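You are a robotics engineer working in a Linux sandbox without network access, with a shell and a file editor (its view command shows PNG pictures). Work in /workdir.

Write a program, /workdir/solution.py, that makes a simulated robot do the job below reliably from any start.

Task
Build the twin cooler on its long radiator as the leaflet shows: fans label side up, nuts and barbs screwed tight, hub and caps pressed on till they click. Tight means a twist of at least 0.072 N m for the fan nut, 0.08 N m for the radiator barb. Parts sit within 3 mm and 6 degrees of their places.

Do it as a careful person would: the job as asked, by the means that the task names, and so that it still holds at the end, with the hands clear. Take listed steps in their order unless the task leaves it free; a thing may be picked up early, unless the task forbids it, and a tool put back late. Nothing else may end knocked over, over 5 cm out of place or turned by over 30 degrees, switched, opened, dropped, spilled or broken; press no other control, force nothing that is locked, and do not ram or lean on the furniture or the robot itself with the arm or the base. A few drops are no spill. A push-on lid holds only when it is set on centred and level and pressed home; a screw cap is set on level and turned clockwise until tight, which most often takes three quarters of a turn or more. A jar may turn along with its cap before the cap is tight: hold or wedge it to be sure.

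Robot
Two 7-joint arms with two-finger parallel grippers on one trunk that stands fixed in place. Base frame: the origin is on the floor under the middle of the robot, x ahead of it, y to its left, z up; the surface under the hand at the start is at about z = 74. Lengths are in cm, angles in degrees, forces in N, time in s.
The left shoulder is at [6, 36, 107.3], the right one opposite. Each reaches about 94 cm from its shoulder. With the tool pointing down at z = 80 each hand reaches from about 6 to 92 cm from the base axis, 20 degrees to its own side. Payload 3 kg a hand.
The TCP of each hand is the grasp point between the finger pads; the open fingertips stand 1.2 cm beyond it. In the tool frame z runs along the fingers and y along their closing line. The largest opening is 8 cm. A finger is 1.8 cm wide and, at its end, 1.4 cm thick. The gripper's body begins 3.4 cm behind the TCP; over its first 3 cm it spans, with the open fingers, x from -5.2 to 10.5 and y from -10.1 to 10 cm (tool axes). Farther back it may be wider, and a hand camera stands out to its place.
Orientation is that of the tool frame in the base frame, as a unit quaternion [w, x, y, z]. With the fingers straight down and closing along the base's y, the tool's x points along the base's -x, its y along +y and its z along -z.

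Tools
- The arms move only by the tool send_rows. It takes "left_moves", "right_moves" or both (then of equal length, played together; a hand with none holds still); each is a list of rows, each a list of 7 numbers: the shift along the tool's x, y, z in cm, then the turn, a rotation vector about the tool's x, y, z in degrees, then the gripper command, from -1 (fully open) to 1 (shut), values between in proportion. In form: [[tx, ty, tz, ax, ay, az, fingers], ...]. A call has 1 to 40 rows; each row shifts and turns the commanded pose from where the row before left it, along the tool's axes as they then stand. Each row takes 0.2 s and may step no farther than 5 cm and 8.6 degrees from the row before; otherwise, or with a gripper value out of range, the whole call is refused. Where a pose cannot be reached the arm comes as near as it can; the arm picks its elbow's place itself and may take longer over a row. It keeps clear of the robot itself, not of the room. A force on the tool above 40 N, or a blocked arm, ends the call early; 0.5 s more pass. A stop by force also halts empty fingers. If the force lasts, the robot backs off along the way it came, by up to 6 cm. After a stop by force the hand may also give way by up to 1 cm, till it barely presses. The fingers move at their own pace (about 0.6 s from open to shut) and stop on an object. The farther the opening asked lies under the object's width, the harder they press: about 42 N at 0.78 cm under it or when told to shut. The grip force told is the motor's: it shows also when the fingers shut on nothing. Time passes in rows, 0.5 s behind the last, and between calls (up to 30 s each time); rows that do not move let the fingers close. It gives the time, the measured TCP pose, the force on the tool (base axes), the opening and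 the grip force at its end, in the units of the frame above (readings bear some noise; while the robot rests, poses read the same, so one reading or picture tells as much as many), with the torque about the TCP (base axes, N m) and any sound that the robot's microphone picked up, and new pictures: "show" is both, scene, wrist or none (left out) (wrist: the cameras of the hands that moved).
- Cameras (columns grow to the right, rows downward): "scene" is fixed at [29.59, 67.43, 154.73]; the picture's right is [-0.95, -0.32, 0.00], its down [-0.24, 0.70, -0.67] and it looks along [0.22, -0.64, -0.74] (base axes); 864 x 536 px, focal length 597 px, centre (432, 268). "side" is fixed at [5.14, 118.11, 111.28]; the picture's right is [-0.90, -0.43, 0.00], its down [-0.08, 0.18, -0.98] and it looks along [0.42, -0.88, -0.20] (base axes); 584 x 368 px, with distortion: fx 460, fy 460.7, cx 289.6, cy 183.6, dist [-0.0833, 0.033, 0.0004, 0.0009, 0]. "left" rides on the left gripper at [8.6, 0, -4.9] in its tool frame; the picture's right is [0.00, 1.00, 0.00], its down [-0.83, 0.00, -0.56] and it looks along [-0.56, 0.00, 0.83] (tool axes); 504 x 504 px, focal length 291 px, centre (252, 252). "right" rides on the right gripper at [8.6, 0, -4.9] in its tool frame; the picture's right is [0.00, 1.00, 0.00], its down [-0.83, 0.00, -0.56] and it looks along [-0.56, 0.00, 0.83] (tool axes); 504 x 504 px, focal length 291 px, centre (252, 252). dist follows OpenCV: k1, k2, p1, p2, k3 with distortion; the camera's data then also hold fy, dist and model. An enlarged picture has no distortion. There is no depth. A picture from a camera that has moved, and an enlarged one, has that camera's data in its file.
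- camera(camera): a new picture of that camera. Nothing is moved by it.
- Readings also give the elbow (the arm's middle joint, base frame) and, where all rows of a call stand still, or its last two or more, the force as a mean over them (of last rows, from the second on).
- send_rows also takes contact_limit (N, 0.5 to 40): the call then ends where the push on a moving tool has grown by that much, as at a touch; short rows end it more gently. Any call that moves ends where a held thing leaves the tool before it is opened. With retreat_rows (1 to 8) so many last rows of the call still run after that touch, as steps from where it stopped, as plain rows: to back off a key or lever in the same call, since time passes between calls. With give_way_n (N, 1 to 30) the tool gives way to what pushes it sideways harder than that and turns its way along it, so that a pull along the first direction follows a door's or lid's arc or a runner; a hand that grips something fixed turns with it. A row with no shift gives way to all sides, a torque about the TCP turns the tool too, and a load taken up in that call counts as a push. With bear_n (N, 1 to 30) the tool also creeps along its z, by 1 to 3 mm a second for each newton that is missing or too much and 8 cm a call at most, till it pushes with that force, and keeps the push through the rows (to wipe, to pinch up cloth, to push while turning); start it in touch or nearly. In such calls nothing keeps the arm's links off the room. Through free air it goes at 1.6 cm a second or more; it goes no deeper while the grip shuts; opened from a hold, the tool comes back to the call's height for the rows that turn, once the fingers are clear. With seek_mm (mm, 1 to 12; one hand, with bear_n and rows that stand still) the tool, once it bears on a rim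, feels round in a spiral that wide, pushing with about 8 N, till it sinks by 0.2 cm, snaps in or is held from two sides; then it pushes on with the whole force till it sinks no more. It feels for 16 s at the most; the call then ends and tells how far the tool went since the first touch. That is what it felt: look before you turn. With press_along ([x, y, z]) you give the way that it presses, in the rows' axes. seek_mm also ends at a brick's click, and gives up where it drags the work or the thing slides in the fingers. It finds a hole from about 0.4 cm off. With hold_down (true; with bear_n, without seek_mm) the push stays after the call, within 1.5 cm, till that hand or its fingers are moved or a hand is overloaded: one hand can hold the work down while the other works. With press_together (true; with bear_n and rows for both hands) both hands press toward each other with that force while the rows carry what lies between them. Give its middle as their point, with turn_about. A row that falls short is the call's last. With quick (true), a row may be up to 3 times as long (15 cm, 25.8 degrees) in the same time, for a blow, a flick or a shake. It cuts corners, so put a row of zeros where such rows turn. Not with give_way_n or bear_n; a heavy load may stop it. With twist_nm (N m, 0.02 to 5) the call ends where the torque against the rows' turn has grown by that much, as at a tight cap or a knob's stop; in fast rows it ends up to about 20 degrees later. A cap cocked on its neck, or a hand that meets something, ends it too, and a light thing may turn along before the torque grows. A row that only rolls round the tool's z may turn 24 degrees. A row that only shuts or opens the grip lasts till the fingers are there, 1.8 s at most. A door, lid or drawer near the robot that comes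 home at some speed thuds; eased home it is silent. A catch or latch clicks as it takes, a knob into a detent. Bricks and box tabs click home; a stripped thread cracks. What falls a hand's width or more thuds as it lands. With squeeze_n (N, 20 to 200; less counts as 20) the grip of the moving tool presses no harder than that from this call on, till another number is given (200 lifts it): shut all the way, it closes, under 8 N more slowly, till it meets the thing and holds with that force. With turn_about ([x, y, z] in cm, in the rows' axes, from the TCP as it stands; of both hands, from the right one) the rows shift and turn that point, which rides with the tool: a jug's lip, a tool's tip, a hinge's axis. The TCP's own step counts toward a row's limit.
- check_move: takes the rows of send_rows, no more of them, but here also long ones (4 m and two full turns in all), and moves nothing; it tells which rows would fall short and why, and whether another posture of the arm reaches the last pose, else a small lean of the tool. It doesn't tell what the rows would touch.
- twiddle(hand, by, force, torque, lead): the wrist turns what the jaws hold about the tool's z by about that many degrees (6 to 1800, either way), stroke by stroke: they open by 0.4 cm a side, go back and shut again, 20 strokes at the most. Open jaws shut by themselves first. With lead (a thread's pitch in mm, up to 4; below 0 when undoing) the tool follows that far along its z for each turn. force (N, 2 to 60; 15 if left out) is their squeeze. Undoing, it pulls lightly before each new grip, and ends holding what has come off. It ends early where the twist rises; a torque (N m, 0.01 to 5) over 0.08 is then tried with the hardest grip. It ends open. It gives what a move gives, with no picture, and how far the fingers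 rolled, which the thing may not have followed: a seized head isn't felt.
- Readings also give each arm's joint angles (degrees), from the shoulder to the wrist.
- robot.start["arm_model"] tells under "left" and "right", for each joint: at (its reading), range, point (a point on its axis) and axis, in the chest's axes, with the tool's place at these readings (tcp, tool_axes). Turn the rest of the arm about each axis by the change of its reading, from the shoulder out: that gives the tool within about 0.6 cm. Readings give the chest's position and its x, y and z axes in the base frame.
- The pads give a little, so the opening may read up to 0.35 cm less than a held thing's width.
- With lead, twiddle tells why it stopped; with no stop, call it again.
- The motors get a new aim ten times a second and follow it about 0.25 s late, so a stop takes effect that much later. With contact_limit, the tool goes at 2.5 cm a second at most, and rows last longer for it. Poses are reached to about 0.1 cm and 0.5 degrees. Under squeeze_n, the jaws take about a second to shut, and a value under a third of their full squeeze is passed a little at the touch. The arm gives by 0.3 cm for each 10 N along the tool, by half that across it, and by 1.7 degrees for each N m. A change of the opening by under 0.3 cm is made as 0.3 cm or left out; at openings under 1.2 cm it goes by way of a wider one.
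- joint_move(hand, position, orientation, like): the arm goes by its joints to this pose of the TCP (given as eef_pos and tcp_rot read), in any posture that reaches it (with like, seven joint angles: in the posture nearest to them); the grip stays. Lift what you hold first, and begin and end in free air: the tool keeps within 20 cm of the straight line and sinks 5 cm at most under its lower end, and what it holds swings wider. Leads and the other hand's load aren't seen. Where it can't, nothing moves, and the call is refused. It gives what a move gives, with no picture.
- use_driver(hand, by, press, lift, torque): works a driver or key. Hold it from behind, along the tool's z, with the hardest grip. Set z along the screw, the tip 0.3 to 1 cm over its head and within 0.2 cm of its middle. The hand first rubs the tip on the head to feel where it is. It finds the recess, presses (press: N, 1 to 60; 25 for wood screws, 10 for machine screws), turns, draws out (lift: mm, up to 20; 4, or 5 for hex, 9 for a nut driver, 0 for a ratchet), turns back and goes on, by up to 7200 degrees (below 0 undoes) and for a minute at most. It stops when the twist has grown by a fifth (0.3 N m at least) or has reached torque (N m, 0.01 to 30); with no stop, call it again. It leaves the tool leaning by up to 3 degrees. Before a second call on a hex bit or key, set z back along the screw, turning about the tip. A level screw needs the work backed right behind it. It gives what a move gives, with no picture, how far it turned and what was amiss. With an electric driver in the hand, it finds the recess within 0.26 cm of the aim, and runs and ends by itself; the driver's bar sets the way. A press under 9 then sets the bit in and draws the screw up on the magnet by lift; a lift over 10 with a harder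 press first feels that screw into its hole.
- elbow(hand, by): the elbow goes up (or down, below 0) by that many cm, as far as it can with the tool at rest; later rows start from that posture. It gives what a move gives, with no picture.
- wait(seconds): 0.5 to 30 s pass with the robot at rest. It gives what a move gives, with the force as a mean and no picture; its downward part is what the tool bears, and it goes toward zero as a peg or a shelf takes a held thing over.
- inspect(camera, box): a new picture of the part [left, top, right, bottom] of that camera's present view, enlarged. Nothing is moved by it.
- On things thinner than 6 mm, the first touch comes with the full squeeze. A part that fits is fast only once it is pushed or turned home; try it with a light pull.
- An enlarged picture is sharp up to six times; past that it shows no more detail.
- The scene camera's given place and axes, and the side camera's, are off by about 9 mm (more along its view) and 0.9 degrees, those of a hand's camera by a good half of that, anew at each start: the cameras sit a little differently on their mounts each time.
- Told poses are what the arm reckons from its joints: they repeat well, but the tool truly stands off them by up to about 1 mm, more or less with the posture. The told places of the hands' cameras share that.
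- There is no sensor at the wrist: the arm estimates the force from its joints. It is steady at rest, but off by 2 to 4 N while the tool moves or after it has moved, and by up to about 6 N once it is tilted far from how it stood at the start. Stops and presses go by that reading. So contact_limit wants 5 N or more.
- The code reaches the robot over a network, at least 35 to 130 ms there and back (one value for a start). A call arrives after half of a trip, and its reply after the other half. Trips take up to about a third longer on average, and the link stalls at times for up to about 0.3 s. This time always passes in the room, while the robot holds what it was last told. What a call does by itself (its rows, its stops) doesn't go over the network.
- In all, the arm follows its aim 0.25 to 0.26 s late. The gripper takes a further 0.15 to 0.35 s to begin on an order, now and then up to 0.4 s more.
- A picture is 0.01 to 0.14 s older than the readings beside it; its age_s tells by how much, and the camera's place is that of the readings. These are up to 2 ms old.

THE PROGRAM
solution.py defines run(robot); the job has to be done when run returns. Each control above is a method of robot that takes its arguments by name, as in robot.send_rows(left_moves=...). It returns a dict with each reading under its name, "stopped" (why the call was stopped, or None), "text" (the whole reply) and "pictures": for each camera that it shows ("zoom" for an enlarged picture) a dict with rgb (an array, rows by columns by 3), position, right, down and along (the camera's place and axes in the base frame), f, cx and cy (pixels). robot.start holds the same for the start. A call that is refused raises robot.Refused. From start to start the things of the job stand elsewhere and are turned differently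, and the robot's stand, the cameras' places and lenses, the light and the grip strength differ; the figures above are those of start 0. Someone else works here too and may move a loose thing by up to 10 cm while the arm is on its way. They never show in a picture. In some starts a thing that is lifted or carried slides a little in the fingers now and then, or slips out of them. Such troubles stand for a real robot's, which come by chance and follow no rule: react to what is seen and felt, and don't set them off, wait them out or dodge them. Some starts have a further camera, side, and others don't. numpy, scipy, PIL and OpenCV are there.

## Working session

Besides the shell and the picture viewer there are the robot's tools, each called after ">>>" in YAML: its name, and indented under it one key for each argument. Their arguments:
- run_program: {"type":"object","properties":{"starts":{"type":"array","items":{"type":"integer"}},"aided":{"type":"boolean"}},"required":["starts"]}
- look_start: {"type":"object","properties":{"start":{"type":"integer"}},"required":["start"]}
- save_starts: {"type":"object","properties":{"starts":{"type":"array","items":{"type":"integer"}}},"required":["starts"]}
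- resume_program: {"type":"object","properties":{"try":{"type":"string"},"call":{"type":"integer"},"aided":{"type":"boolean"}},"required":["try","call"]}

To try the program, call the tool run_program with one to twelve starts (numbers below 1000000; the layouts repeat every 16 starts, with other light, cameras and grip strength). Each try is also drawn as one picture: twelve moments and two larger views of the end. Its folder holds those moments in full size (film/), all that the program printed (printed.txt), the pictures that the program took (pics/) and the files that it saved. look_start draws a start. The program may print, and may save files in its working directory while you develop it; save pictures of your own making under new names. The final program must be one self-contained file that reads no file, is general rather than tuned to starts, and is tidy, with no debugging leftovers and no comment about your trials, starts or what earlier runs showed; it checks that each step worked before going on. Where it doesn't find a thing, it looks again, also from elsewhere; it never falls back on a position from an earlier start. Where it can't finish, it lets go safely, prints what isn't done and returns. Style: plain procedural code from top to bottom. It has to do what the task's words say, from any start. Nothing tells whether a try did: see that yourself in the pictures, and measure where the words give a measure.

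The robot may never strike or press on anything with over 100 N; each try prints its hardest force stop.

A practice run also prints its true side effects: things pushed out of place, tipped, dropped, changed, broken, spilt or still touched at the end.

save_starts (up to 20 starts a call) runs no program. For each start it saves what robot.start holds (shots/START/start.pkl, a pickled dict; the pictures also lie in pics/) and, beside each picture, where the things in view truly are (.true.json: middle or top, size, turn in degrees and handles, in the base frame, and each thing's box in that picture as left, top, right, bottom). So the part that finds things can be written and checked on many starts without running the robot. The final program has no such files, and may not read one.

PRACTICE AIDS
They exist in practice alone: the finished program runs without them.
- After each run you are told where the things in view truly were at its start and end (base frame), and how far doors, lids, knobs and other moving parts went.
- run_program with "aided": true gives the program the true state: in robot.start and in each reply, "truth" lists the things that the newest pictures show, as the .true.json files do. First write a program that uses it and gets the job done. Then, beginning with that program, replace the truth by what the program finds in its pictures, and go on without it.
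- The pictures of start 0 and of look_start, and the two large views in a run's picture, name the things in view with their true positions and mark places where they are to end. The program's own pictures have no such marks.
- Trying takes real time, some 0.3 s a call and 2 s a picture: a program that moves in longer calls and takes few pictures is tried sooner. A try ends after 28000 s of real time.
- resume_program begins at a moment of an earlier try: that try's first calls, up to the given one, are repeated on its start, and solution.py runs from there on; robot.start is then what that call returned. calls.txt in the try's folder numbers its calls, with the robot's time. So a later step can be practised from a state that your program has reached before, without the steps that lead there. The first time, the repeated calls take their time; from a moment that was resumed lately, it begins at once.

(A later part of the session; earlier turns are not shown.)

```bash
cd /workdir; cat src/a_head.py src/b_robot.py src/d_parts.py
```

```text
"""Builds the twin cooler: barbs, hub, shrouds, fans, guards, nuts and caps, in the leaflet's order.

Lengths are in cm and angles in degrees. A pose is a 4 x 4 matrix. A stance is the tool's
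(x, y, z, yaw, tilt, roll): yaw about the vertical, tilt about the closing line (camera side up if positive).
"""
from itertools import islice, product
from types import SimpleNamespace as Record

import cv2
import numpy as np
from scipy.spatial import ConvexHull
from scipy.spatial.transform import Rotation

HANDS = ("left", "right")
TABLE = 74.0
UP = np.array([0.0, 0.0, 1.0])

job = Record()


class Setback(Exception):
    """A step did not work out."""


# ---------------------------------------------------------------- poses

def pose(point=(0, 0, 0), turn=(0, 0, 0)):
    result = np.eye(4)
    result[:3, :3] = Rotation.from_rotvec(np.radians(turn)).as_matrix()
    result[:3, 3] = point
    return result


def flat(x, y, z, yaw=0.0):
    return pose((x, y, z), (0, 0, yaw))


def inverse(frame):
    return np.linalg.inv(frame)


def carry(frame, points):
    return np.asarray(points, float) @ frame[:3, :3].T + frame[:3, 3]


def turn_of(frame):
    return np.degrees(Rotation.from_matrix(frame[:3, :3]).as_rotvec())


def length(vectors):
    return np.linalg.norm(vectors, axis=-1)


def unit(vectors):
    return vectors / np.maximum(length(vectors), 1e-9)[..., None]


def wrap(angle, period=360.0):
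    return (angle + period / 2) % period - period / 2


def bearing(vector):
    return np.degrees(np.arctan2(vector[1], vector[0]))


def heading(angle):
    return np.array([np.cos(np.radians(angle)), np.sin(np.radians(angle)), 0.0])


def lean(frame):
    """The angle between a frame's z axis and the vertical."""
    return np.degrees(np.arccos(np.clip(frame[2, 2], -1, 1)))


def tool_pose(stance):
    """The pose of a stance, or the poses of an array of them."""
    stance = np.asarray(stance, float)
    result = np.tile(np.eye(4), (*stance.shape[:-1], 1, 1))
    result[..., :3, :3] = Rotation.from_euler("ZXY", stance[..., [3, 5, 4]] + [0, 0, 180], degrees=True).as_matrix()
    result[..., :3, 3] = stance[..., :3]
    return result


def stance_of(frame, near_yaw):
    yaw = near_yaw + wrap(bearing(frame[:3, 1]) - 90 - near_yaw)
    return np.array([*frame[:3, 3], yaw, *np.degrees([np.arctan2(frame[2, 0], -frame[2, 2]), np.arcsin(frame[2, 1])])])


def raised(stance, height):
    return np.asarray(stance, float) + [0, 0, height, 0, 0, 0]


# ---------------------------------------------------------------- arms and cameras

DRAWN_MOUNT = pose((8.58, 0, -4.84), (0, -34.21, 0)) @ pose(turn=(0, 0, 90))


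def call(control, **arguments):
    reply = getattr(job.robot, control)(**arguments)
    if "left_eef_pos" in reply:
        job.reading = reply
    return reply


def tool_now(hand):
    w, x, y, z = job.reading[hand + "_tcp_rot"]
    return pose(job.reading[hand + "_eef_pos"], Rotation.from_quat([x, y, z, w]).as_rotvec(degrees=True))


def other_hand(hand):
    return HANDS[hand == HANDS[0]]


def joints_now(hand):
    return np.array(job.reading[hand + "_joint angles"])


def opening(hand):
    return min(job.reading[hand + "_width"], 8.0)


def wound_yaw(hand, angles):
    """Roughly the tool's yaw at some joint angles, whole turns included."""
    return (-1 if hand == "left" else 1) * (angles[0] + angles[2] - angles[6])


def resync(hand, frame=None):
    """Takes the measured pose as the commanded one."""
    arm = job.arms[hand]
    arm.command = tool_now(hand) if frame is None else frame
    arm.stance = stance_of(arm.command, wound_yaw(hand, joints_now(hand)))


def between(start, end, step=4.7, turn=8.0):
    """Evenly spaced stances from start (left out) to end."""
    change = np.asarray(end, float) - start
    count = max(1, int(np.ceil(max(length(change[:3]) / step, length(change[3:]) / turn))))
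    return [start + change * (i + 1) / count for i in range(count)]


def rows_through(frame, stances, fingers):
    rows = []
    for stance in stances:
        goal = tool_pose(stance)
        change = inverse(frame) @ goal
        rows.append([round(float(v), 4) for v in (*change[:3, 3], *turn_of(change), fingers)])
        frame = goal
    return rows


def move(hand, *stances, step=4.7, width=None, **options):
    """Goes through the stances in straight lines. Returns the last reply."""
    arm = job.arms[hand]
    if width is not None:
        arm.fingers = 1 - min(width, 8) / 4
    way = []
    for stance in stances:
        last = way[-1] if way else arm.stance
        way += between(last, stance, step) if length(stance - last) > 1e-6 else []
    way = way or [arm.stance]
    while way:
        part, way = way[:40], way[40:]
        reply = call("send_rows", **{hand + "_moves": rows_through(arm.command, part, arm.fingers)}, **options)
        arm.stance, arm.command = part[-1], tool_pose(part[-1])
        if not arrive(hand, reply):
            break
    return reply


def arrive(hand, reply):
    """Notes in a reply, as "arrived", whether the hand got where it was sent."""
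    miss = inverse(job.arms[hand].command) @ tool_now(hand)
    reply["arrived"] = not reply["stopped"] and length(miss[:3, 3]) < 1.2 and length(turn_of(miss)) < 4
    if not reply["arrived"]:
        if "as much as was asked" not in (reply["stopped"] or ""): trace("NOT ARRIVED", hand, six(miss), reply[hand + "_ft_force"], extra(reply))
        resync(hand)
    return reply["arrived"]


def set_fingers(hand, width, **options):
    return move(hand, job.arms[hand].stance, width=width, **options)


def view_from(hand, picture):
    axes = np.column_stack([picture["right"], picture["down"], picture["along"]])
    told = pose(picture["position"], Rotation.from_matrix(axes).as_rotvec(degrees=True))
    return Record(hand=hand, rgb=picture["rgb"], f=picture["f"], tool=told @ inverse(DRAWN_MOUNT),
                  centre=np.array([picture["cx"], picture["cy"]]) - 0.5, opening=opening(hand),
                  held=job.arms[hand].held if hand in job.arms else None)


def camera_of(view):
    return view.tool @ job.arms[view.hand].mount


def project(view, points):
    """The pixels of points given in the base frame, and their depths."""
    local = carry(inverse(camera_of(view)), points)
    depth = np.maximum(local[..., 2], 0.1)
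    return local[..., :2] / depth[..., None] * view.f + view.centre, depth


def ray(view, pixel):
    return camera_of(view)[:3, :3] @ [*((pixel - view.centre) / view.f), 1]


def on_level(view, pixel, height):
    eye, direction = camera_of(view)[:3, 3], ray(view, pixel)
    return eye + direction * (height - eye[2]) / direction[2]


def look(hand):
    return view_from(hand, call("camera", camera=hand)["pictures"][hand])


def zoom(hand, points, margin=0.5):
    """An enlarged picture of the points and a margin round them."""
    wide = job.arms[hand].lens
    wide.tool = tool_now(hand)
    pixels, depths = project(wide, points)
    size = wide.rgb.shape[0]
    low, high = np.clip(pixels.min(0), 0, size), np.clip(pixels.max(0), 0, size)
    half = int(np.clip(max(high - low) / 2 + margin * wide.f / depths.min(), size / 12, size / 2))
    u, v = np.clip((low + high) / 2, half, size - half).astype(int).tolist()
    box = [u - half, v - half, u + half, v + half]
    return view_from(hand, call("inspect", camera=hand, box=box)["pictures"]["zoom"])


def aimed(hand, point, distance, yaw, tilt):
    """The stance from which the hand's camera looks straight at a point."""
    spot = carry(tool_pose((0, 0, 0, yaw, tilt, 0)) @ job.arms[hand].mount, (0, 0, distance))
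    return np.array([*(point - spot), yaw, tilt, 0])


def wake(robot):
    job.robot, job.reading, job.arms = robot, robot.start, {}
    job.chest = np.array(robot.start["chest position"])
    job.radiator, job.corner, job.parts, job.misses, job.snags, job.stale = None, None, [], [], [], True
    job.fixtures = [([UNSEEN], np.eye(4))]
    for hand in HANDS:
        lens = view_from(hand, robot.start["pictures"][hand])
        model = Record(**{name: np.array(value) for name, value in robot.start["arm_model"][hand].items()})
        job.arms[hand] = Record(stance=np.zeros(6), fingers=-1.0, mount=DRAWN_MOUNT, lens=lens, model=model,
                                held=None, parked=False, calibrated=False)
        resync(hand, lens.tool)


# ---------------------------------------------------------------- the parts, each with its origin under its middle

HOLES = [(x, y) for x in (-5.25, 5.25) for y in (-5.25, 5.25)]
OUTER_STUDS = [(x, y) for x in (-11.25, 11.25) for y in (-5.25, 5.25)]
INNER_STUDS = [(x, y) for x in (-0.75, 0.75) for y in (-5.25, 5.25)]
PORTS = [(14.4, y) for y in (-2.6, 2.6)]
PINS = [(-13.5, y) for y in (-2.7, 2.7)]
STUD_TOP, PORT_TOP, PIN_TOP = 7.33, 3.67, 3.8
DIAGONALS = (45, 135, 225, 315)
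FAN_RINGS = ((5.685, 2.5, 1), (1.995, 2.45, -1), (1.487, 2.545, 1), (1.117, 2.545, -1), (0.92, 2.545, 1))


def radiator_shape(body=1, tubes=False):
    solids = [block(xs, (-6, 6), (0.04, 3), 0.39, sign=body) for xs in ((12.2, 15.8), (-14.6, -12.2))]
    solids += [block((-12.2, 12.2), ys, (0, 2.98), 0.05, sign=body) for ys in ((4.7, 6), (-6, -4.7))]
    solids += [block((-12.2, 12.2), (-5, 5), (0.3, 2.6), sign=None)]
    for paint, at in enumerate(OUTER_STUDS + INNER_STUDS, 1):
        solids += [barrel([(0.175, 3), (0.175, 6.5)], at, 16, paint=paint),
                   barrel([(0.2, 6.5), (0.2, 7.23), (0.1, STUD_TOP)], at, 16, paint=paint)]
    solids += [barrel([(1.03, 3), (1.03, PORT_TOP)], at, paint=9) for at in PORTS]
    solids += [barrel([(0.175, 3), (0.175, 3.65), (0.09, PIN_TOP)], at, 16, paint=10) for at in PINS]
    sides = [(0.09 + 0.94 * tube + 0.104 * side, side) for tube in range(-4, 5) for side in (-1, 1) if tubes]
    return shape(solids, [line_mark((-11.8, y, 2.81), (11.8, y, 2.81), (0, side, 0), -1) for y, side in sides])


def plate(height):
    return solid(np.vstack([hoop(0.73, z, np.sign(at) * 5.215) for at in HOLES for z in (0, height)]))


def spoke(angle, inner, outer, z, aside=0.0, sign=0):
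    across = heading(angle + 90) * (1 if aside >= 0 else -1)
    return line_mark(*[heading(angle) * radius + across * abs(aside) + UP * z for radius in (inner, outer)], across, sign)


def shroud_shape():
    return shape([plate(1.0)], [ring_mark(0.25, 1.0, at, 1) for at in HOLES] + [ring_mark(5.7, 1.0)])


def fan_shape():
    return shape([plate(2.5)], [ring_mark(0.21, 2.5, at, 1) for at in HOLES]
                 + [ring_mark(radius, z, sign=sign) for radius, z, sign in FAN_RINGS]
                 + [spoke(angle, 2.3, 5.3, 2.49, aside, -1) for angle in DIAGONALS for aside in (-0.2, 0.2)])


def guard_shape():
    marks = [side for radius in (2.2, 3.055, 3.91, 4.765, 5.615) for side in wire(ring_mark(radius, 0.4), 0.082)]
    marks += [side for angle in DIAGONALS for side in wire(spoke(angle, 1.5, 6.7, 0.21), 0.07)]
    return shape([barrel([(1.39, 0.2), (1.39, 1.35), (1.25, 1.5)], sign=1)]
                 + [barrel([(0.57, 0), (0.57, 0.15)], at, paint=1) for at in HOLES],
                 marks + [ring_mark(0.26, 0.15, at) for at in HOLES])


def barb_shape():
    return shape([barrel([(0.65, 0), (0.65, 0.45)], paint=1),
                  barrel([(0.95, 0.45), (1.0, 0.5), (1.0, 1.48), (0.95, 1.53)], paint=2),
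                  barrel([(0.6, 1.53), (0.6, 1.95)], paint=3),
                  barrel([(0.675, 1.95), (0.6, 2.35)], paint=3),
                  barrel([(0.675, 2.35), (0.56, 2.85)], paint=3)], [ring_mark(0.45, 2.85, sign=1)])


def hub_shape():
    return shape([block((-0.79, 0.79), (-2.19, 2.19), (0, 1.98), 0.1, sign=-1)]
                 + [barrel([(0.59, 0), (0.59, 0.38)], (0, y), sign=-1) for y in (-2.7, 2.7)], tone="yellow")


def nut_shape():
    return shape([barrel([(0.59, 0), (0.59, 0.5)], sign=1),
                  barrel([(0.85, 0.5), (0.9, 0.55), (0.9, 1.55), (0.85, 1.6)], sign=1)], [ring_mark(0.27, 1.6)])


def cap_shape():
    return shape([barrel([(0.555, 0), (0.595, 0.04), (0.595, 1.3), (0.39, 1.5)], sign=-1)], tone="red")


def part_kind(name, form, seats, height, radius, period, more=(), cover=None, **measures):
    """radius: half its width, as it lies on its side. period: the turn after which it looks the same, 0 if round.

    more: pieces that take up room but hide nothing. cover: the pieces that it is made of, if not its shape's.
    span: its width where it is gripped, and waist: the height of that place. foot: how far above its base the
    finger tips stay when it is fitted, and heel: when it is stood up. face: the height of its holes' upper rims.
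    entry: how high over its seat it may bear once it has found it. least: the score from which a fit is a sighting."""
    bulk = [*(cover or form.solids), *more]
    hull = solid(np.vstack([piece.points for piece in [*form.solids, *more]]))
    return Record(name=name, form=form, seats=[flat(*at) for at in seats], count=len(seats), height=height, radius=radius,
                  period=period, bulk=bulk, hull=hull.points, skin=skin(hull, 1.2), cover=cover or form.solids, **measures)


def shroud_walls():
    """The shroud's ring as twelve convex pieces."""
    walls = []
    for first in range(0, 360, 30):
        rays = np.array([heading(first + turn) for turn in (0, 15, 30)])
        rim = np.vstack([5.65 * rays[::2], 6.0 * rays / np.abs(rays).max(1, keepdims=True)])
        walls.append(solid(np.vstack([rim, rim + UP])))
    return walls


RADIATOR = part_kind("radiator", radiator_shape(), [], 3.0, 6.0, 360)
TUBED_RADIATOR, FITTINGS = radiator_shape(tubes=True), radiator_shape(body=None)
BARB = part_kind("barb", barb_shape(), [(*at, 3.22) for at in PORTS], 2.85, 1.0, 0,
                 span=2.0, waist=1.0, foot=0.55, heel=0.35, entry=0.58, least=0.25, pitch=0.13, turns=3.0)
HUB = part_kind("hub", hub_shape(), [(-13.5, 0, 3.0)], 2.0, 0.8, 180,
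                span=1.6, waist=1.2, foot=0.5, heel=0.78, entry=0.5, least=0.4)
SHROUD = part_kind("shroud", shroud_shape(), [(x, 0, 3.0) for x in (-6, 6)], 1.0, 6.0, 90, cover=shroud_walls(),
                   span=0.25, foot=0.15, face=1.0, entry=0.3, least=0.4)
FAN = part_kind("fan", fan_shape(), [(x, 0, 4.0) for x in (-6, 6)], 2.5, 6.0, 90,
                span=4.0, foot=1.5, face=2.5, entry=0.3, least=0.4)
GUARD = part_kind("guard", guard_shape(), [(x, 0, 6.5) for x in (-6, 6)], 1.5, 6.0, 90, [barrel([(5.7, 0.3), (5.7, 0.49)])],
                  span=2.8, foot=0.62, face=0.15, entry=0.3, least=0.3)
NUT = part_kind("nut", nut_shape(), [(*at, 6.65) for at in OUTER_STUDS], 1.6, 0.9, 0,
                span=1.8, waist=1.05, foot=0.6, heel=0.3, entry=0.58, least=0.4, pitch=0.07, turns=6.0)
CAP = part_kind("cap", cap_shape(), [(*at, 6.65) for at in INNER_STUDS], 1.5, 0.6, 0,
                span=1.2, waist=0.7, foot=0.58, heel=0.25, entry=0.5, least=0.4)

# How each kind shows from high up: its look, the height of that, and the rings round its middle that have it or lack it.
SIGNS = {"fan": ("blue", 1.8, [(2.2, 5.4, 1.5), (6.2, 7, -1)]), "shroud": ("grey", 1.0, [(4.4, 5.2, -1), (5.7, 6.05, 1)]),
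         "guard": ("dark", 1.3, [(0, 1.3, 1), (1.8, 3, -1)]), "hub": ("yellow", 1.2, [(0, 1.1, 1), (3.4, 4, -1)]),
         "cap": ("red", 0.7, [(0, 0.6, 1), (1.4, 1.8, -0.5)]), "nut": ("dark", 1.0, [(0, 0.8, 1), (1.5, 2, -1)]),
         "barb": ("glitter", 1.2, [(0, 1.1, 1.5), (2.2, 2.8, -1)])}

SLOPE = pose(turn=(0, -58, 0))


def leaflet_shape():
    """The leaning board with its ruled lines, and the foot behind it."""
    lines = [((1.6, y, 0), (27.9, y, 0), (0, 1, 0)) for y in (-20.3, 0, 20.3)]
    lines += [((10.3, y, 0), (27.9, y, 0), (0, 1, 0)) for y in (-10.15, 10.15)]
    lines += [((x, -20.3, 0), (x, 20.3, 0), (1, 0, 0)) for x in (1.6, 10.3, 19.1, 27.9)]
    board = carry(SLOPE, corners((0.3, 31.2), (-21, 21), (0,)))
    return shape([solid(np.vstack([board, board * [1, 1, 0]]), sign=None)],
                 [side for line in lines for side in wire(line_mark(*carry(SLOPE, line)), 0.15)])


def strip_shape(cups):
    return shape([block((-14.5, 14.5), (-1.8, 1.8), (0, 0.4), sign=-1)]
                 + [barrel([(0.18, 0.4), (0.18, 0.95)], (x, 0), 8, sign=None) for x in (-9.3, -5.1, -0.9, 3.3)]
                 + [barrel([(1.1, 0.4), (1.1, 1.15)], (x, 0), 16, sign=None) for x in cups], tone="yellow")


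LEAFLET = leaflet_shape()
STRIPS = strip_shape(cups=()), strip_shape(cups=(8.0, 12.5))
WALL = block((-40, 90), (-20, -2.2), (0, 90))
UNSEEN = block((50, 120), (-90, 80), (TABLE, TABLE + 28))

PAD_EDGES = (((0.682, 0.1, 1.169), (0.692, 0.88, 1.18), (0, 0, 1)),
             ((0.867, 0.94, 0.85), (0.875, 0.936, -0.42), (0, 1, 0)),
             ((0.75, 0.798, -0.526), (-0.8, 0.796, -0.528), (0, 1, 0)),
             ((-0.896, 0.1, -0.468), (-0.908, 0.72, -0.479), (-1, 0, 0)))


def pads_shape(view):
    """The dark pads' edges in the tool's axes, from the camera's drawn place."""
    marks = []
    for mirror in np.array([(1, 1, 1), (1, -1, 1)]):
        for *ends, across in PAD_EDGES:
            ends = (np.array(ends) + [0, view.opening / 2, 0]) * mirror - DRAWN_MOUNT[:3, 3]
            marks.append(line_mark(*ends, across * mirror, 1))
    return shape([], marks)


def finger_pieces(width):
    """The pads and fingers in the tool frame."""
    pieces = []
    for side in (-1, 1):
        def section(half, inner, outer, z):
            return corners((-half, half), (side * (width / 2 + inner), side * (width / 2 + outer)), (z,))
        pieces.append(solid(np.vstack([section(0.93, -0.03, 1.45, -0.53), section(0.93, -0.03, 1.45, 1.0),
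                                       section(0.75, -0.03, 1.45, 1.22)]), sign=None))
        pieces.append(solid(np.vstack([section(0.95, 0.75, 1.6, -0.5), section(1.1, 1.6, 2.7, -2.3)]), sign=None))
        pieces.append(solid(np.vstack([section(1.1, 1.4, 2.7, -2.3), section(1.15, -0.1, 2.7, -4.0)]), sign=None))
    return pieces
```

```bash
cd /workdir; cat src/g_look.py
```

```text
# ---------------------------------------------------------------- measuring from near by

def calibrate(hand):
    """Finds how the hand's camera sits, from the finger pads in its pictures."""
    views = []
    for width, spans in ((8, ((-5, -4), (4, 5))), (1.6, ((-1.6, 1.6),))):
        set_fingers(hand, width)
        views += [] if views else [look(hand)]
        views += [zoom(hand, carry(tool_now(hand), corners((-0.9, 0.9), ys, (-0.6, 1.2))), 1.0) for ys in spans]
    for view in views:
        view.tool = np.eye(4)
    job.arms[hand].mount, at, fits = DRAWN_MOUNT, DRAWN_MOUNT[:3, 3], []
    starts = [pose(at * share) for share in np.arange(0.86, 1.15, 0.02)]
    for _, frame in search(views[0], pads_shape(views[0]), starts, 2.2, grain=0.05, level=False)[:5]:
        for some, reach in ((views[:1], 0.2), (views, 0.15)):
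            frame, score = refine(some, pads_shape, frame, [0.5] * 3 + [0.4] * 3, reach, prior=pose(at))
        fits.append((score, frame))
    score, frame = best_of(fits)
    job.arms[hand].mount = pose(at) @ inverse(frame) @ DRAWN_MOUNT
    return score > 0.7


def best_of(fits):
    return max(fits, key=lambda fit: fit[0], default=(0.0, None))


def fingers_in(view):
    return [(finger_pieces(view.opening), view.tool)]


def things_in(view, but=None):
    """All that may hide something in a view, other than a part, or the radiator with what is on it."""
    screens = fingers_in(view) + ([] if but is RADIATOR else [(RADIATOR.form.solids[:5], job.radiator)])
    for part in job.parts:
        frame = view.tool @ part.grip if part is view.held else place_of(part)
        aside = part is but or (but is RADIATOR and part.seat is not None)
        if not aside and frame is not None and length(frame[:3, 3] - view.tool[:3, 3]) < 40:
            screens.append((part.kind.cover, frame))
    return screens


def resting(kind, point):
    """The ways in which a part can rest with its middle over a point."""
    upright = [flat(*point, yaw) for yaw in np.arange(0, kind.period or 1, 3 if kind.period == 90 else 10)]
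    if kind.period == 90:
        return upright
    over = [frame @ pose((0, 0, kind.height), (0, 180, 0)) for frame in upright]
    return upright + over + [flat(*point + UP * kind.radius, yaw) @ pose(turn=(0, 90, 0)) @ pose((0, 0, -kind.height / 2))
                             for yaw in range(0, 360, 10)]


def middle_of(kind, frame):
    return carry(frame, (0, 0, kind.height / 2))


def cheapest(stances, costs):
    return stances[np.argmin(costs)] if np.isfinite(costs).any() else None


def viewpoint(hand, point, distance, slant=0, earlier=()):
    """A stance from which the camera has a free view of a point, and its cost.

    slant: the wished angle between the line of sight and the vertical. earlier: views to differ from."""
    floor, middle = ground(), middle_yaw(hand, point)
    ways = np.array([(distance * far, middle + yaw, tilt) for far in (1, 1.3, 1.7) for yaw in range(-150, 151, 30)
                     for tilt in (48, 34, 20, 5, -10, -22)])
    stances = np.array([aimed(hand, point, *way) for way in ways])
    eyes = (tool_pose(stances) @ job.arms[hand].mount)[:, :3, 3]
    sight = point + np.linspace(2.5, ways[:, 0], 30)[..., None] * unit(eyes - point)
    costs = strain(hand, stances, 8, floor, 1.5) + 3 * (sight[..., 2] < floor.bare[cells(sight)]).any(0)
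    costs += 2 * (ways[:, 0] / distance - 1) + np.abs(34 - ways[:, 2] - slant) / 25
    costs += np.abs(ways[:, 1] - job.arms[hand].stance[3]) / 300
    for view in earlier:
        costs += 4 * np.maximum(0, 1 - length(unit(eyes - point) - unit(camera_of(view)[:3, 3] - point)) / 0.5)
    return cheapest(stances, costs), costs.min()


def zoom_on(hand, part, margin=1.5):
    return zoom(hand, carry(place_of(part), part.kind.hull), margin)


def set_level(kind, frame):
    """The pose that a part takes as it settles on what is under it, with the turn and the drop that this takes."""
    axis, middle = frame[:3, 2], middle_of(kind, frame)
    goal = UP * np.sign(axis[2]) if abs(axis[2]) > 0.8 else unit(axis * [1, 1, 0])
    level = pose(middle, Rotation.align_vectors(goal, axis)[0].as_rotvec(degrees=True)) @ pose(-middle) @ frame
    if kind is HUB and abs(axis[2]) <= 0.8:
        level = level @ flat(0, 0, 0, np.degrees(np.arctan(level[2, 1] / level[2, 0])))
    drop = carry(level, kind.hull)[:, 2].min() - (TABLE if kind.period == 90 else grounded(middle)[2])
    return pose(-UP * drop) @ level, length(turn_of(level @ inverse(frame))), drop


def fit_loose(views, part, frame, reach=0.15):
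    """The score and pose of a loose part, taken as level unless it fits clearly better otherwise.

    A pose at which most of the part would be hidden scores less."""
    kind, screens = part.kind, lambda view: things_in(view, part)
    frame, score = refine(views, kind.form, frame, [0.3, 0.3, 0.3, 8, 8, 8], reach, screens)
    level, turn, drop = set_level(kind, frame)
    fits = [(0.8 * score, frame)]
    if turn < (4 if kind.period == 90 else 12) and abs(drop) < 0.3:
        fits.append(refine(views, kind.form, level, [0.3, 0.3, 0.02, 0.05, 0.05, 3], 0.12, screens)[::-1])
    score, frame = best_of(fits)
    shown, whole = (sum(len(outline(view, kind.form, frame, cover(view), 10).points) for view in views) for cover in (screens, fingers_in))
    return score * min(1, 1.3 * shown / max(whole, 1)), frame


def bore_seen(views, frame):
    """Above 0 where the views show a cap's dark bore at its base and none at its top, below 0 if the other way round."""
    total = 0.0
    for view in views:
        for height, sign in ((0, 1), (CAP.height, -1)):
            if sign * frame[:3, 2] @ unit(frame[:3, 3] - camera_of(view)[:3, 3]) > 0.3:
                inner, outer = (sample(view.rgb[..., 0] + np.float32(1), project(view, carry(frame, hoop(radius, height)))[0])
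                                for radius in (0.11, 0.35))
                total += sign * np.clip(0.8 - np.percentile(inner, 25) / np.median(outer), -0.2, 0.2)
    return total


def either_end(views, part, frame):
    """The score and pose of a small loose part that is near a pose, perhaps the other way round."""
    kind = part.kind
    over = frame @ pose((0, 0, kind.height), (0, 180, 0))
    shifts = (-0.8, -0.4, 0, 0.4, 0.8) if kind is BARB else (-0.4, 0, 0.4)
    same = best_of(fit_loose(views, part, guess) for guess in (frame, set_level(kind, frame)[0]))
    other = best_of(fit_loose(views, part, guess) for guess in [set_level(kind, over)[0]] + [over @ pose(UP * shift) for shift in shifts])
    trace("ends", same[0], other[0], *[bore_seen(views, fit[1]) for fit in (same, other) if kind is CAP])
    return max(same, other, key=lambda fit: fit[0] + (0.5 * bore_seen(views, fit[1]) if kind is CAP else 0))


def by_chance(views, part, frame):
    """The score that a part's shape gets on the clutter round a pose."""
    middle = middle_of(part.kind, frame)
    beside = [pose(middle + 0.35 * heading(60 * way), UP * 15 * (-1) ** way) @ pose(-middle) @ frame for way in range(6)]
    return np.mean([agreement(views, part.kind.form, other, lambda view: things_in(view, part)) for other in beside])


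def study(hand, part):
    """Measures a loose part from near by, a small or stray one also from the side. Returns the views."""
    kind, views = part.kind, []
    middle = middle_of(kind, part.frame)
    for distance, slant in [(21, 0), (21, 25)][:1 + part.astray] if kind.period == 90 else [(16, 10), (16, 52)]:
        stance, _ = viewpoint(hand, middle, distance, slant, views)
        if stance is None:
            raise Setback(f"the {kind.name} cannot be looked at")
        travel(hand, stance, 8)
        views.append(zoom_on(hand, part, 2.0))
    guesses = resting(kind, np.array([*middle[:2], TABLE]) if kind.period == 90 else grounded(middle)) + [part.frame]
    guesses = [frame for view in views for _, frame in search(view, kind.form, guesses, 1.8, things_in(view, part), 0.05)[:4]]
    score, frame = best_of(fit_loose(views, part, frame, 0.25) for frame in guesses + [part.frame])
    if kind.period != 90:
        score, frame = either_end(views, part, frame)
    clutter = by_chance(views, part, frame)
    for view in views:
        trace("study", kind.name, score, clutter, frame[:3, 3], lean(frame), view=view, form=kind.form, frame=frame)
    if score < kind.least or (part.astray and kind.period != 90 and score < 1.7 * clutter):
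        lose(part)
    part.frame, part.sure = frame, True
    return views


def lose(part):
    """Notes that a part is not where it was thought to be."""
    job.misses.append((part.kind, middle_of(part.kind, part.frame)))
    if not part.searches:
        part.last_seen = job.misses[-1][1]
    part.frame = None
    raise Setback(f"the {part.kind.name} is not where it was")


def views_over(point, distance, margin):
    """Takes an empty hand to three viewpoints over a point in turn, and yields the views so far at each."""
    free, views = [hand for hand in HANDS if job.arms[hand].held is None], []
    hand = min(free, key=lambda hand: viewpoint(hand, point, distance)[1] + job.arms[hand].parked)
    for slant in (0, 25, 15):
        stance, _ = viewpoint(hand, point, distance, slant, views)
        if stance is not None:
            travel(hand, stance, 8)
            views.append(zoom(hand, [point], margin))
            blot(views[-1], finger_pieces(views[-1].opening), views[-1].tool)
            yield views


def edge_grain(view, blur):
    """Which way the edges run round each pixel: the cosine and sine of twice their normal's angle, times their firmness."""
    light = np.log(cv2.GaussianBlur(view.rgb.astype(np.float32).mean(2), (0, 0), view.f / 480) + 15)
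    down, right = np.gradient(light * view.f / 290)
    size = np.hypot(down, right) + 1e-6
    layers = np.dstack([right ** 2 - down ** 2, 2 * right * down, size ** 2])
    layers = cv2.GaussianBlur(layers * (firmness(size / 2) * view.free / size ** 2)[..., None], (0, 0), blur * view.f / 34)
    return [np.pad(layers[..., layer] / (layers[..., 2] + 0.06), 1) for layer in (0, 1)]


def ring_scores(views, kind, guesses, blur):
    """How well the edges in some views run along a part's rings, at rows of x, y, z and its turns about x and y."""
    rings = {(length(mark.points[0, :2]), mark.points[0, 2]) for mark in kind.form.marks if np.ptp(length(mark.points[:, :2])) < 0.01}
    points = np.vstack([hoop(radius, z, count=int(3 * radius + 3)) for radius, z in rings])
    turns = Rotation.from_rotvec(np.pad(guesses[:, 3:], ((0, 0), (0, 1))), degrees=True).as_matrix().transpose(0, 2, 1)
    scores = np.zeros(len(guesses))
    for view in views:
        cosine, sine = edge_grain(view, blur)
        for some in np.array_split(np.arange(len(guesses)), len(guesses) // 4000 + 1):
            here, onward = (project(view, spots @ turns[some] + guesses[some, None, :3])[0] + 1
                            for spots in (points, points + 0.02 * np.cross(points, UP)))
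            u, v = unit(onward - here).transpose(2, 0, 1)
            scores[some] += (sample(cosine, here) * (v * v - u * u) - sample(sine, here) * 2 * u * v).mean(1)
    sunk = TABLE + 5.5 * np.sin(np.radians(length(guesses[:, 3:]))) - guesses[:, 2]
    return scores / len(views) - (length(guesses[:, 3:]) / 80) ** 4 - np.maximum(0, sunk - 0.5) / 5


def fallen_plates(views, part, point):
    """Scores and poses of a shroud, fan or guard that lies near a point, perhaps aslant or on top of something."""
    kind, dice, seeds, found = part.kind, np.random.default_rng(0), [], []
    guesses = dice.uniform((-13, -13, -1, -42, -42), (13, 13, 7.5, 42, 42), (80000, 5))
    guesses[::3, 3:] *= 0.3
    guesses[:, 2] = np.maximum(guesses[:, 2], 5.5 * np.sin(np.radians(length(guesses[:, 3:]))))
    guesses[:, :3] += [*point[:2], TABLE]
    scores = ring_scores(views, kind, guesses, 0.7)
    for _ in range(20):
        seeds.append(guesses[scores.argmax()])
        scores[length((guesses - seeds[-1]) * [1, 1, 0.5, 0.05, 0.05]) < 2.5] = -np.inf
    for blur in (0.7, 0.6, 0.5, 0.4, 0.3, 0.25, 0.2):
        guesses = np.array(seeds)[:, None] + dice.normal(0, blur, (300, 5)) * dice.random((300, 1)) ** 0.3 * [1, 1, 1.5, 14, 14]
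        scores = ring_scores(views, kind, guesses.reshape(-1, 5), blur).reshape(len(seeds), -1)
        seeds = guesses[np.arange(len(seeds)), scores.argmax(1)]
    tried = [place_of(other)[:3, 3] for other in job.parts if other.kind is kind and place_of(other) is not None]
    for score, seed in sorted(zip(scores.max(1), seeds), key=lambda pair: -pair[0]):
        if len(found) < 6 and all(length(seed[:3] - other) > 1 for other in tried):
            tried.append(seed[:3])
            turned = [pose(seed[:3], (*seed[3:], 0)) @ flat(0, 0, 0, yaw) for yaw in range(0, 90, 2)]
            rough = [frame for view in views for _, frame in search(view, kind.form, turned, 0.2, fingers_in(view), 0.1)[:1]]
            fit, frame = best_of(fit_loose(views, part, frame, 0.3) for frame in rough)
            found += [(2 * fit * score, frame)] if rough else []
    return found


def fallen_pieces(views, part, point):
    """Scores and poses of a small part that lies near a point, on the table or on top of something."""
    span = np.arange(-13, 13, CELL)
    points = grounded(point + corners(span, span, (0,)).reshape(len(span), -1, 3))
    high = (points[..., 2] > TABLE + 0.45).astype(np.float32)
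    for view in views:
        blot(view, LEAFLET.solids, job.fixtures[1][1])
    found = []
    for area in (1 - widened(high, 0.4), widened(high, 0.4)):
        for strength, spot in likely_spots(views, part.kind, points, area * on_table(points, 0.3), 7):
            rough = [frame for view in views
                     for _, frame in search(view, part.kind.form, resting(part.kind, spot), 1.2, fingers_in(view), 0.07)[:2]]
            score, frame = best_of(fit_loose(views, part, frame, 0.25) for frame in rough)
            if rough and length(carry(inverse(job.radiator), middle_of(part.kind, frame))[:2] - PORTS).min() > 0.8:
                found.append(((score - by_chance(views, part, frame)) * min(1.5, 0.8 + 1.5 * strength), frame))
    return found


def search_near(part, point):
    """Looks round a point for a part that was dropped or moved. Tells whether it was found."""
    kind, point = part.kind, grounded(point)
    part.searches += 1
    others = [middle_of(kind, place_of(other)) for other in job.parts if other.kind is kind and place_of(other) is not None]
    *_, views = [], *views_over(point, *((34, 18) if kind.period == 90 else (28, 13)))
    found = (fallen_plates if kind.period == 90 else fallen_pieces)(views, part, point) if views else []
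    found = [(score * doubt(kind, middle_of(kind, frame)), frame) for score, frame in found
             if all(length(middle_of(kind, frame) - other) > 0.8 for other in others)]
    score, frame = best_of(found)
    note_search(part, point, views, found)
    if score > 0.6 * kind.least:
        part.frame, part.sure, part.astray = frame, False, True
    return part.frame is not None


def agreement(views, form, frame, screens):
    return refine(views, form, frame, [0.02] * 3 + [0.1] * 3, 0.06, screens)[1]


def feel_grip(hand, play=0.03):
    """Measures how the held part sits in the fingers. play: how far it may have moved, other than by sliding down."""
    part = job.arms[hand].held
    kind, before = part.kind, tool_now(hand) @ part.grip
    views = [look(hand) if kind.period == 90 else zoom(hand, carry(before, kind.hull), 1.0)]
    before, spread = views[0].tool @ part.grip, [play, play, 0.08] + [0.5 if kind.period == 90 else 1] * 3
    slides = [pose(way * far) for way in (-UP, views[0].tool[:3, 2])[:1 + (lean(views[0].tool) < 170)]
              for far in np.arange(0.15, 1.2, 0.15)]
    fits = [refine(views, kind.form, guess @ before, spread, 0.1, fingers_in)[::-1] for guess in [np.eye(4), *slides]]
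    score, frame = best_of([(fits[0][0] + 0.03, fits[0][1]), *fits])
    if kind.period == 90:
        for point in carry(frame, [(*at, kind.face) for at in HOLES]):
            if (np.abs(project(views[0], point)[0] - views[0].centre) < views[0].centre + 10).all():
                views.append(zoom(hand, [point], 1.6))
        frame, score = refine(views, kind.form, frame, spread, 0.12, fingers_in)
    part.grip = inverse(views[0].tool) @ frame
    trace("grip", kind.name, score, six(inverse(views[0].tool) @ frame @ inverse(before) @ views[0].tool), lean(frame), view=views[0], form=kind.form, frame=frame)
    return score


def levelled(frame):
    return flat(*frame[:2, 3], TABLE, bearing(frame[:3, 0]))


def assembly(base):
    """A shape of the radiator with all that is on it. With FITTINGS as the base, only the small parts show edges."""
    solids, marks = list(base.solids), list(base.marks)
    for number, part in enumerate(job.parts, 1):
        if part.seat is not None:
            kind, turn = part.kind, part.seat[:3, :3]
            shown = part.fast and kind is not SHROUD and not (base is FITTINGS and kind.period == 90)
            solids += [Record(points=carry(part.seat, piece.points), planes=piece.planes @ inverse(part.seat),
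                              sign=piece.sign * (kind.form.tone == "light") if shown else None, paint=20 * number + piece.paint)
                       for piece in kind.cover]
            marks += [Record(points=carry(part.seat, mark.points), across=mark.across @ turn.T, sign=mark.sign, girth=mark.girth)
                      for mark in kind.form.marks if shown]
    return shape(solids, marks)


def measure_radiator(hand, seat, zooms=4):
    """Refits the radiator from where the hand stands, best round a seat. Tells whether it was there."""
    def screens(view):
        return things_in(view, RADIATOR)

    form, fine, wide = assembly(RADIATOR.form), assembly(FITTINGS), look(hand)
    guesses = [levelled(job.radiator)]
    for least in (0.45, 0.37):
        fits = [refine([wide], form, guess, [0.2, 0.2, 0.03, 0.05, 0.05, 1], 0.35, screens) for guess in guesses]
        frame, _ = max(fits, key=lambda fit: fit[1] + agreement([wide], fine, fit[0], screens))
        seen, close = outline(wide, fine, frame, screens(wide), 2).points, []
        for at in sorted(OUTER_STUDS + INNER_STUDS + PORTS + PINS, key=lambda at: length(at - seat[:2, 3])):
            near = length(carry(inverse(frame), seen)[:, :2] - at) < 1.1
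            if near.sum() > 2 and len(close) < zooms:
                close.append(zoom(hand, seen[near], 0.8))
        frame, whole = refine([wide, *close], assembly(TUBED_RADIATOR), frame, [0.2, 0.2, 0.03, 0.05, 0.05, 0.5], 0.2, screens, levelled(frame))
        frame, score = refine(close, fine, frame, [0.03, 0.03, 0.02, 0.02, 0.02, 0.1], 0.08, screens)
        trace("radiator", len(close) + 1, score, whole, six(inverse(job.radiator) @ frame), frame[2, 3], view=[*close, wide][0], form=fine, frame=frame, but=RADIATOR)
        if score > least and whole > 0.73 * least:
            job.radiator = frame
            return True
        turned = [guesses[0] @ flat(0, 0, 0, turn) for turn in range(-4, 5)]
        guesses += [guess for _, guess in search(wide, form, turned, 2.5, screens(wide), 0.1)[:3]]
    return False


def find_radiator():
    """Finds the radiator from above with an empty hand, wherever it has been moved."""
    form, fits = assembly(RADIATOR.form), []
    for views in views_over(carry(job.radiator, (0, 0, 3)), 36, 36):
        guesses = [levelled(job.radiator) @ flat(0, 0, 0, turn) for turn in range(-45, 46, 3)]
        for _, rough in [(0, levelled(job.radiator))] + search(views[-1], form, guesses, 12, fingers_in(views[-1]), 0.45)[:5]:
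            guesses = [rough @ flat(0, 0, 0, turn) for turn in (-4, -2, 0, 2, 4)]
            for _, frame in search(views[-1], form, guesses, 2.5, fingers_in(views[-1]), 0.2)[:1]:
                fits.append(refine(views, form, frame, [0.5, 0.5, 0.03, 0.05, 0.05, 2], 0.5, fingers_in)[::-1])
        score, frame = best_of(fits)
        trace("refind", np.array([fit[0] for fit in fits]), six(inverse(job.radiator) @ frame), view=views[-1], form=form, frame=frame)
        if score > 0.35:
            job.radiator = frame
            return


def part_on(kind, seat):
    return next((part for part in job.parts if part.kind is kind and part.seat is not None
                 and length((part.seat - seat)[:3, 3]) < 0.1), None)


def misfit(kind, seat, frame):
    """How far a pose is beside a seat, how far above it, and by what angle it is turned from it."""
    miss = inverse(job.radiator @ seat) @ frame
    twist = wrap(bearing(miss[:3, 0]), kind.period) if kind.period else 0
    return length(miss[:2, 3]), miss[2, 3], np.hypot(lean(miss), twist)


def seat_under(hand, part):
    """The seat on which a part that was just studied stands, if any. A part that is fitted already is not taken for it."""
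    kind, small, middle = part.kind, part.kind.period != 90, middle_of(part.kind, part.frame)
    if small and middle[2] > TABLE + 2.8 and not measure_radiator(hand, inverse(job.radiator) @ part.frame, 2):
        find_radiator()
    alike = [other for other in job.parts if other.seat is not None and (other.kind is kind or (small and other.kind.period != 90))]
    if any(length(middle_of(other.kind, place_of(other)) - middle) < 0.95 for other in alike):
        lose(part)
    for seat in kind.seats:
        beside, above, angle = misfit(kind, seat, part.frame)
        if beside < 0.3 and abs(above) < (0.75 if small else 0.25) and angle < (12 if small else 2.5):
            return seat
    return None
```

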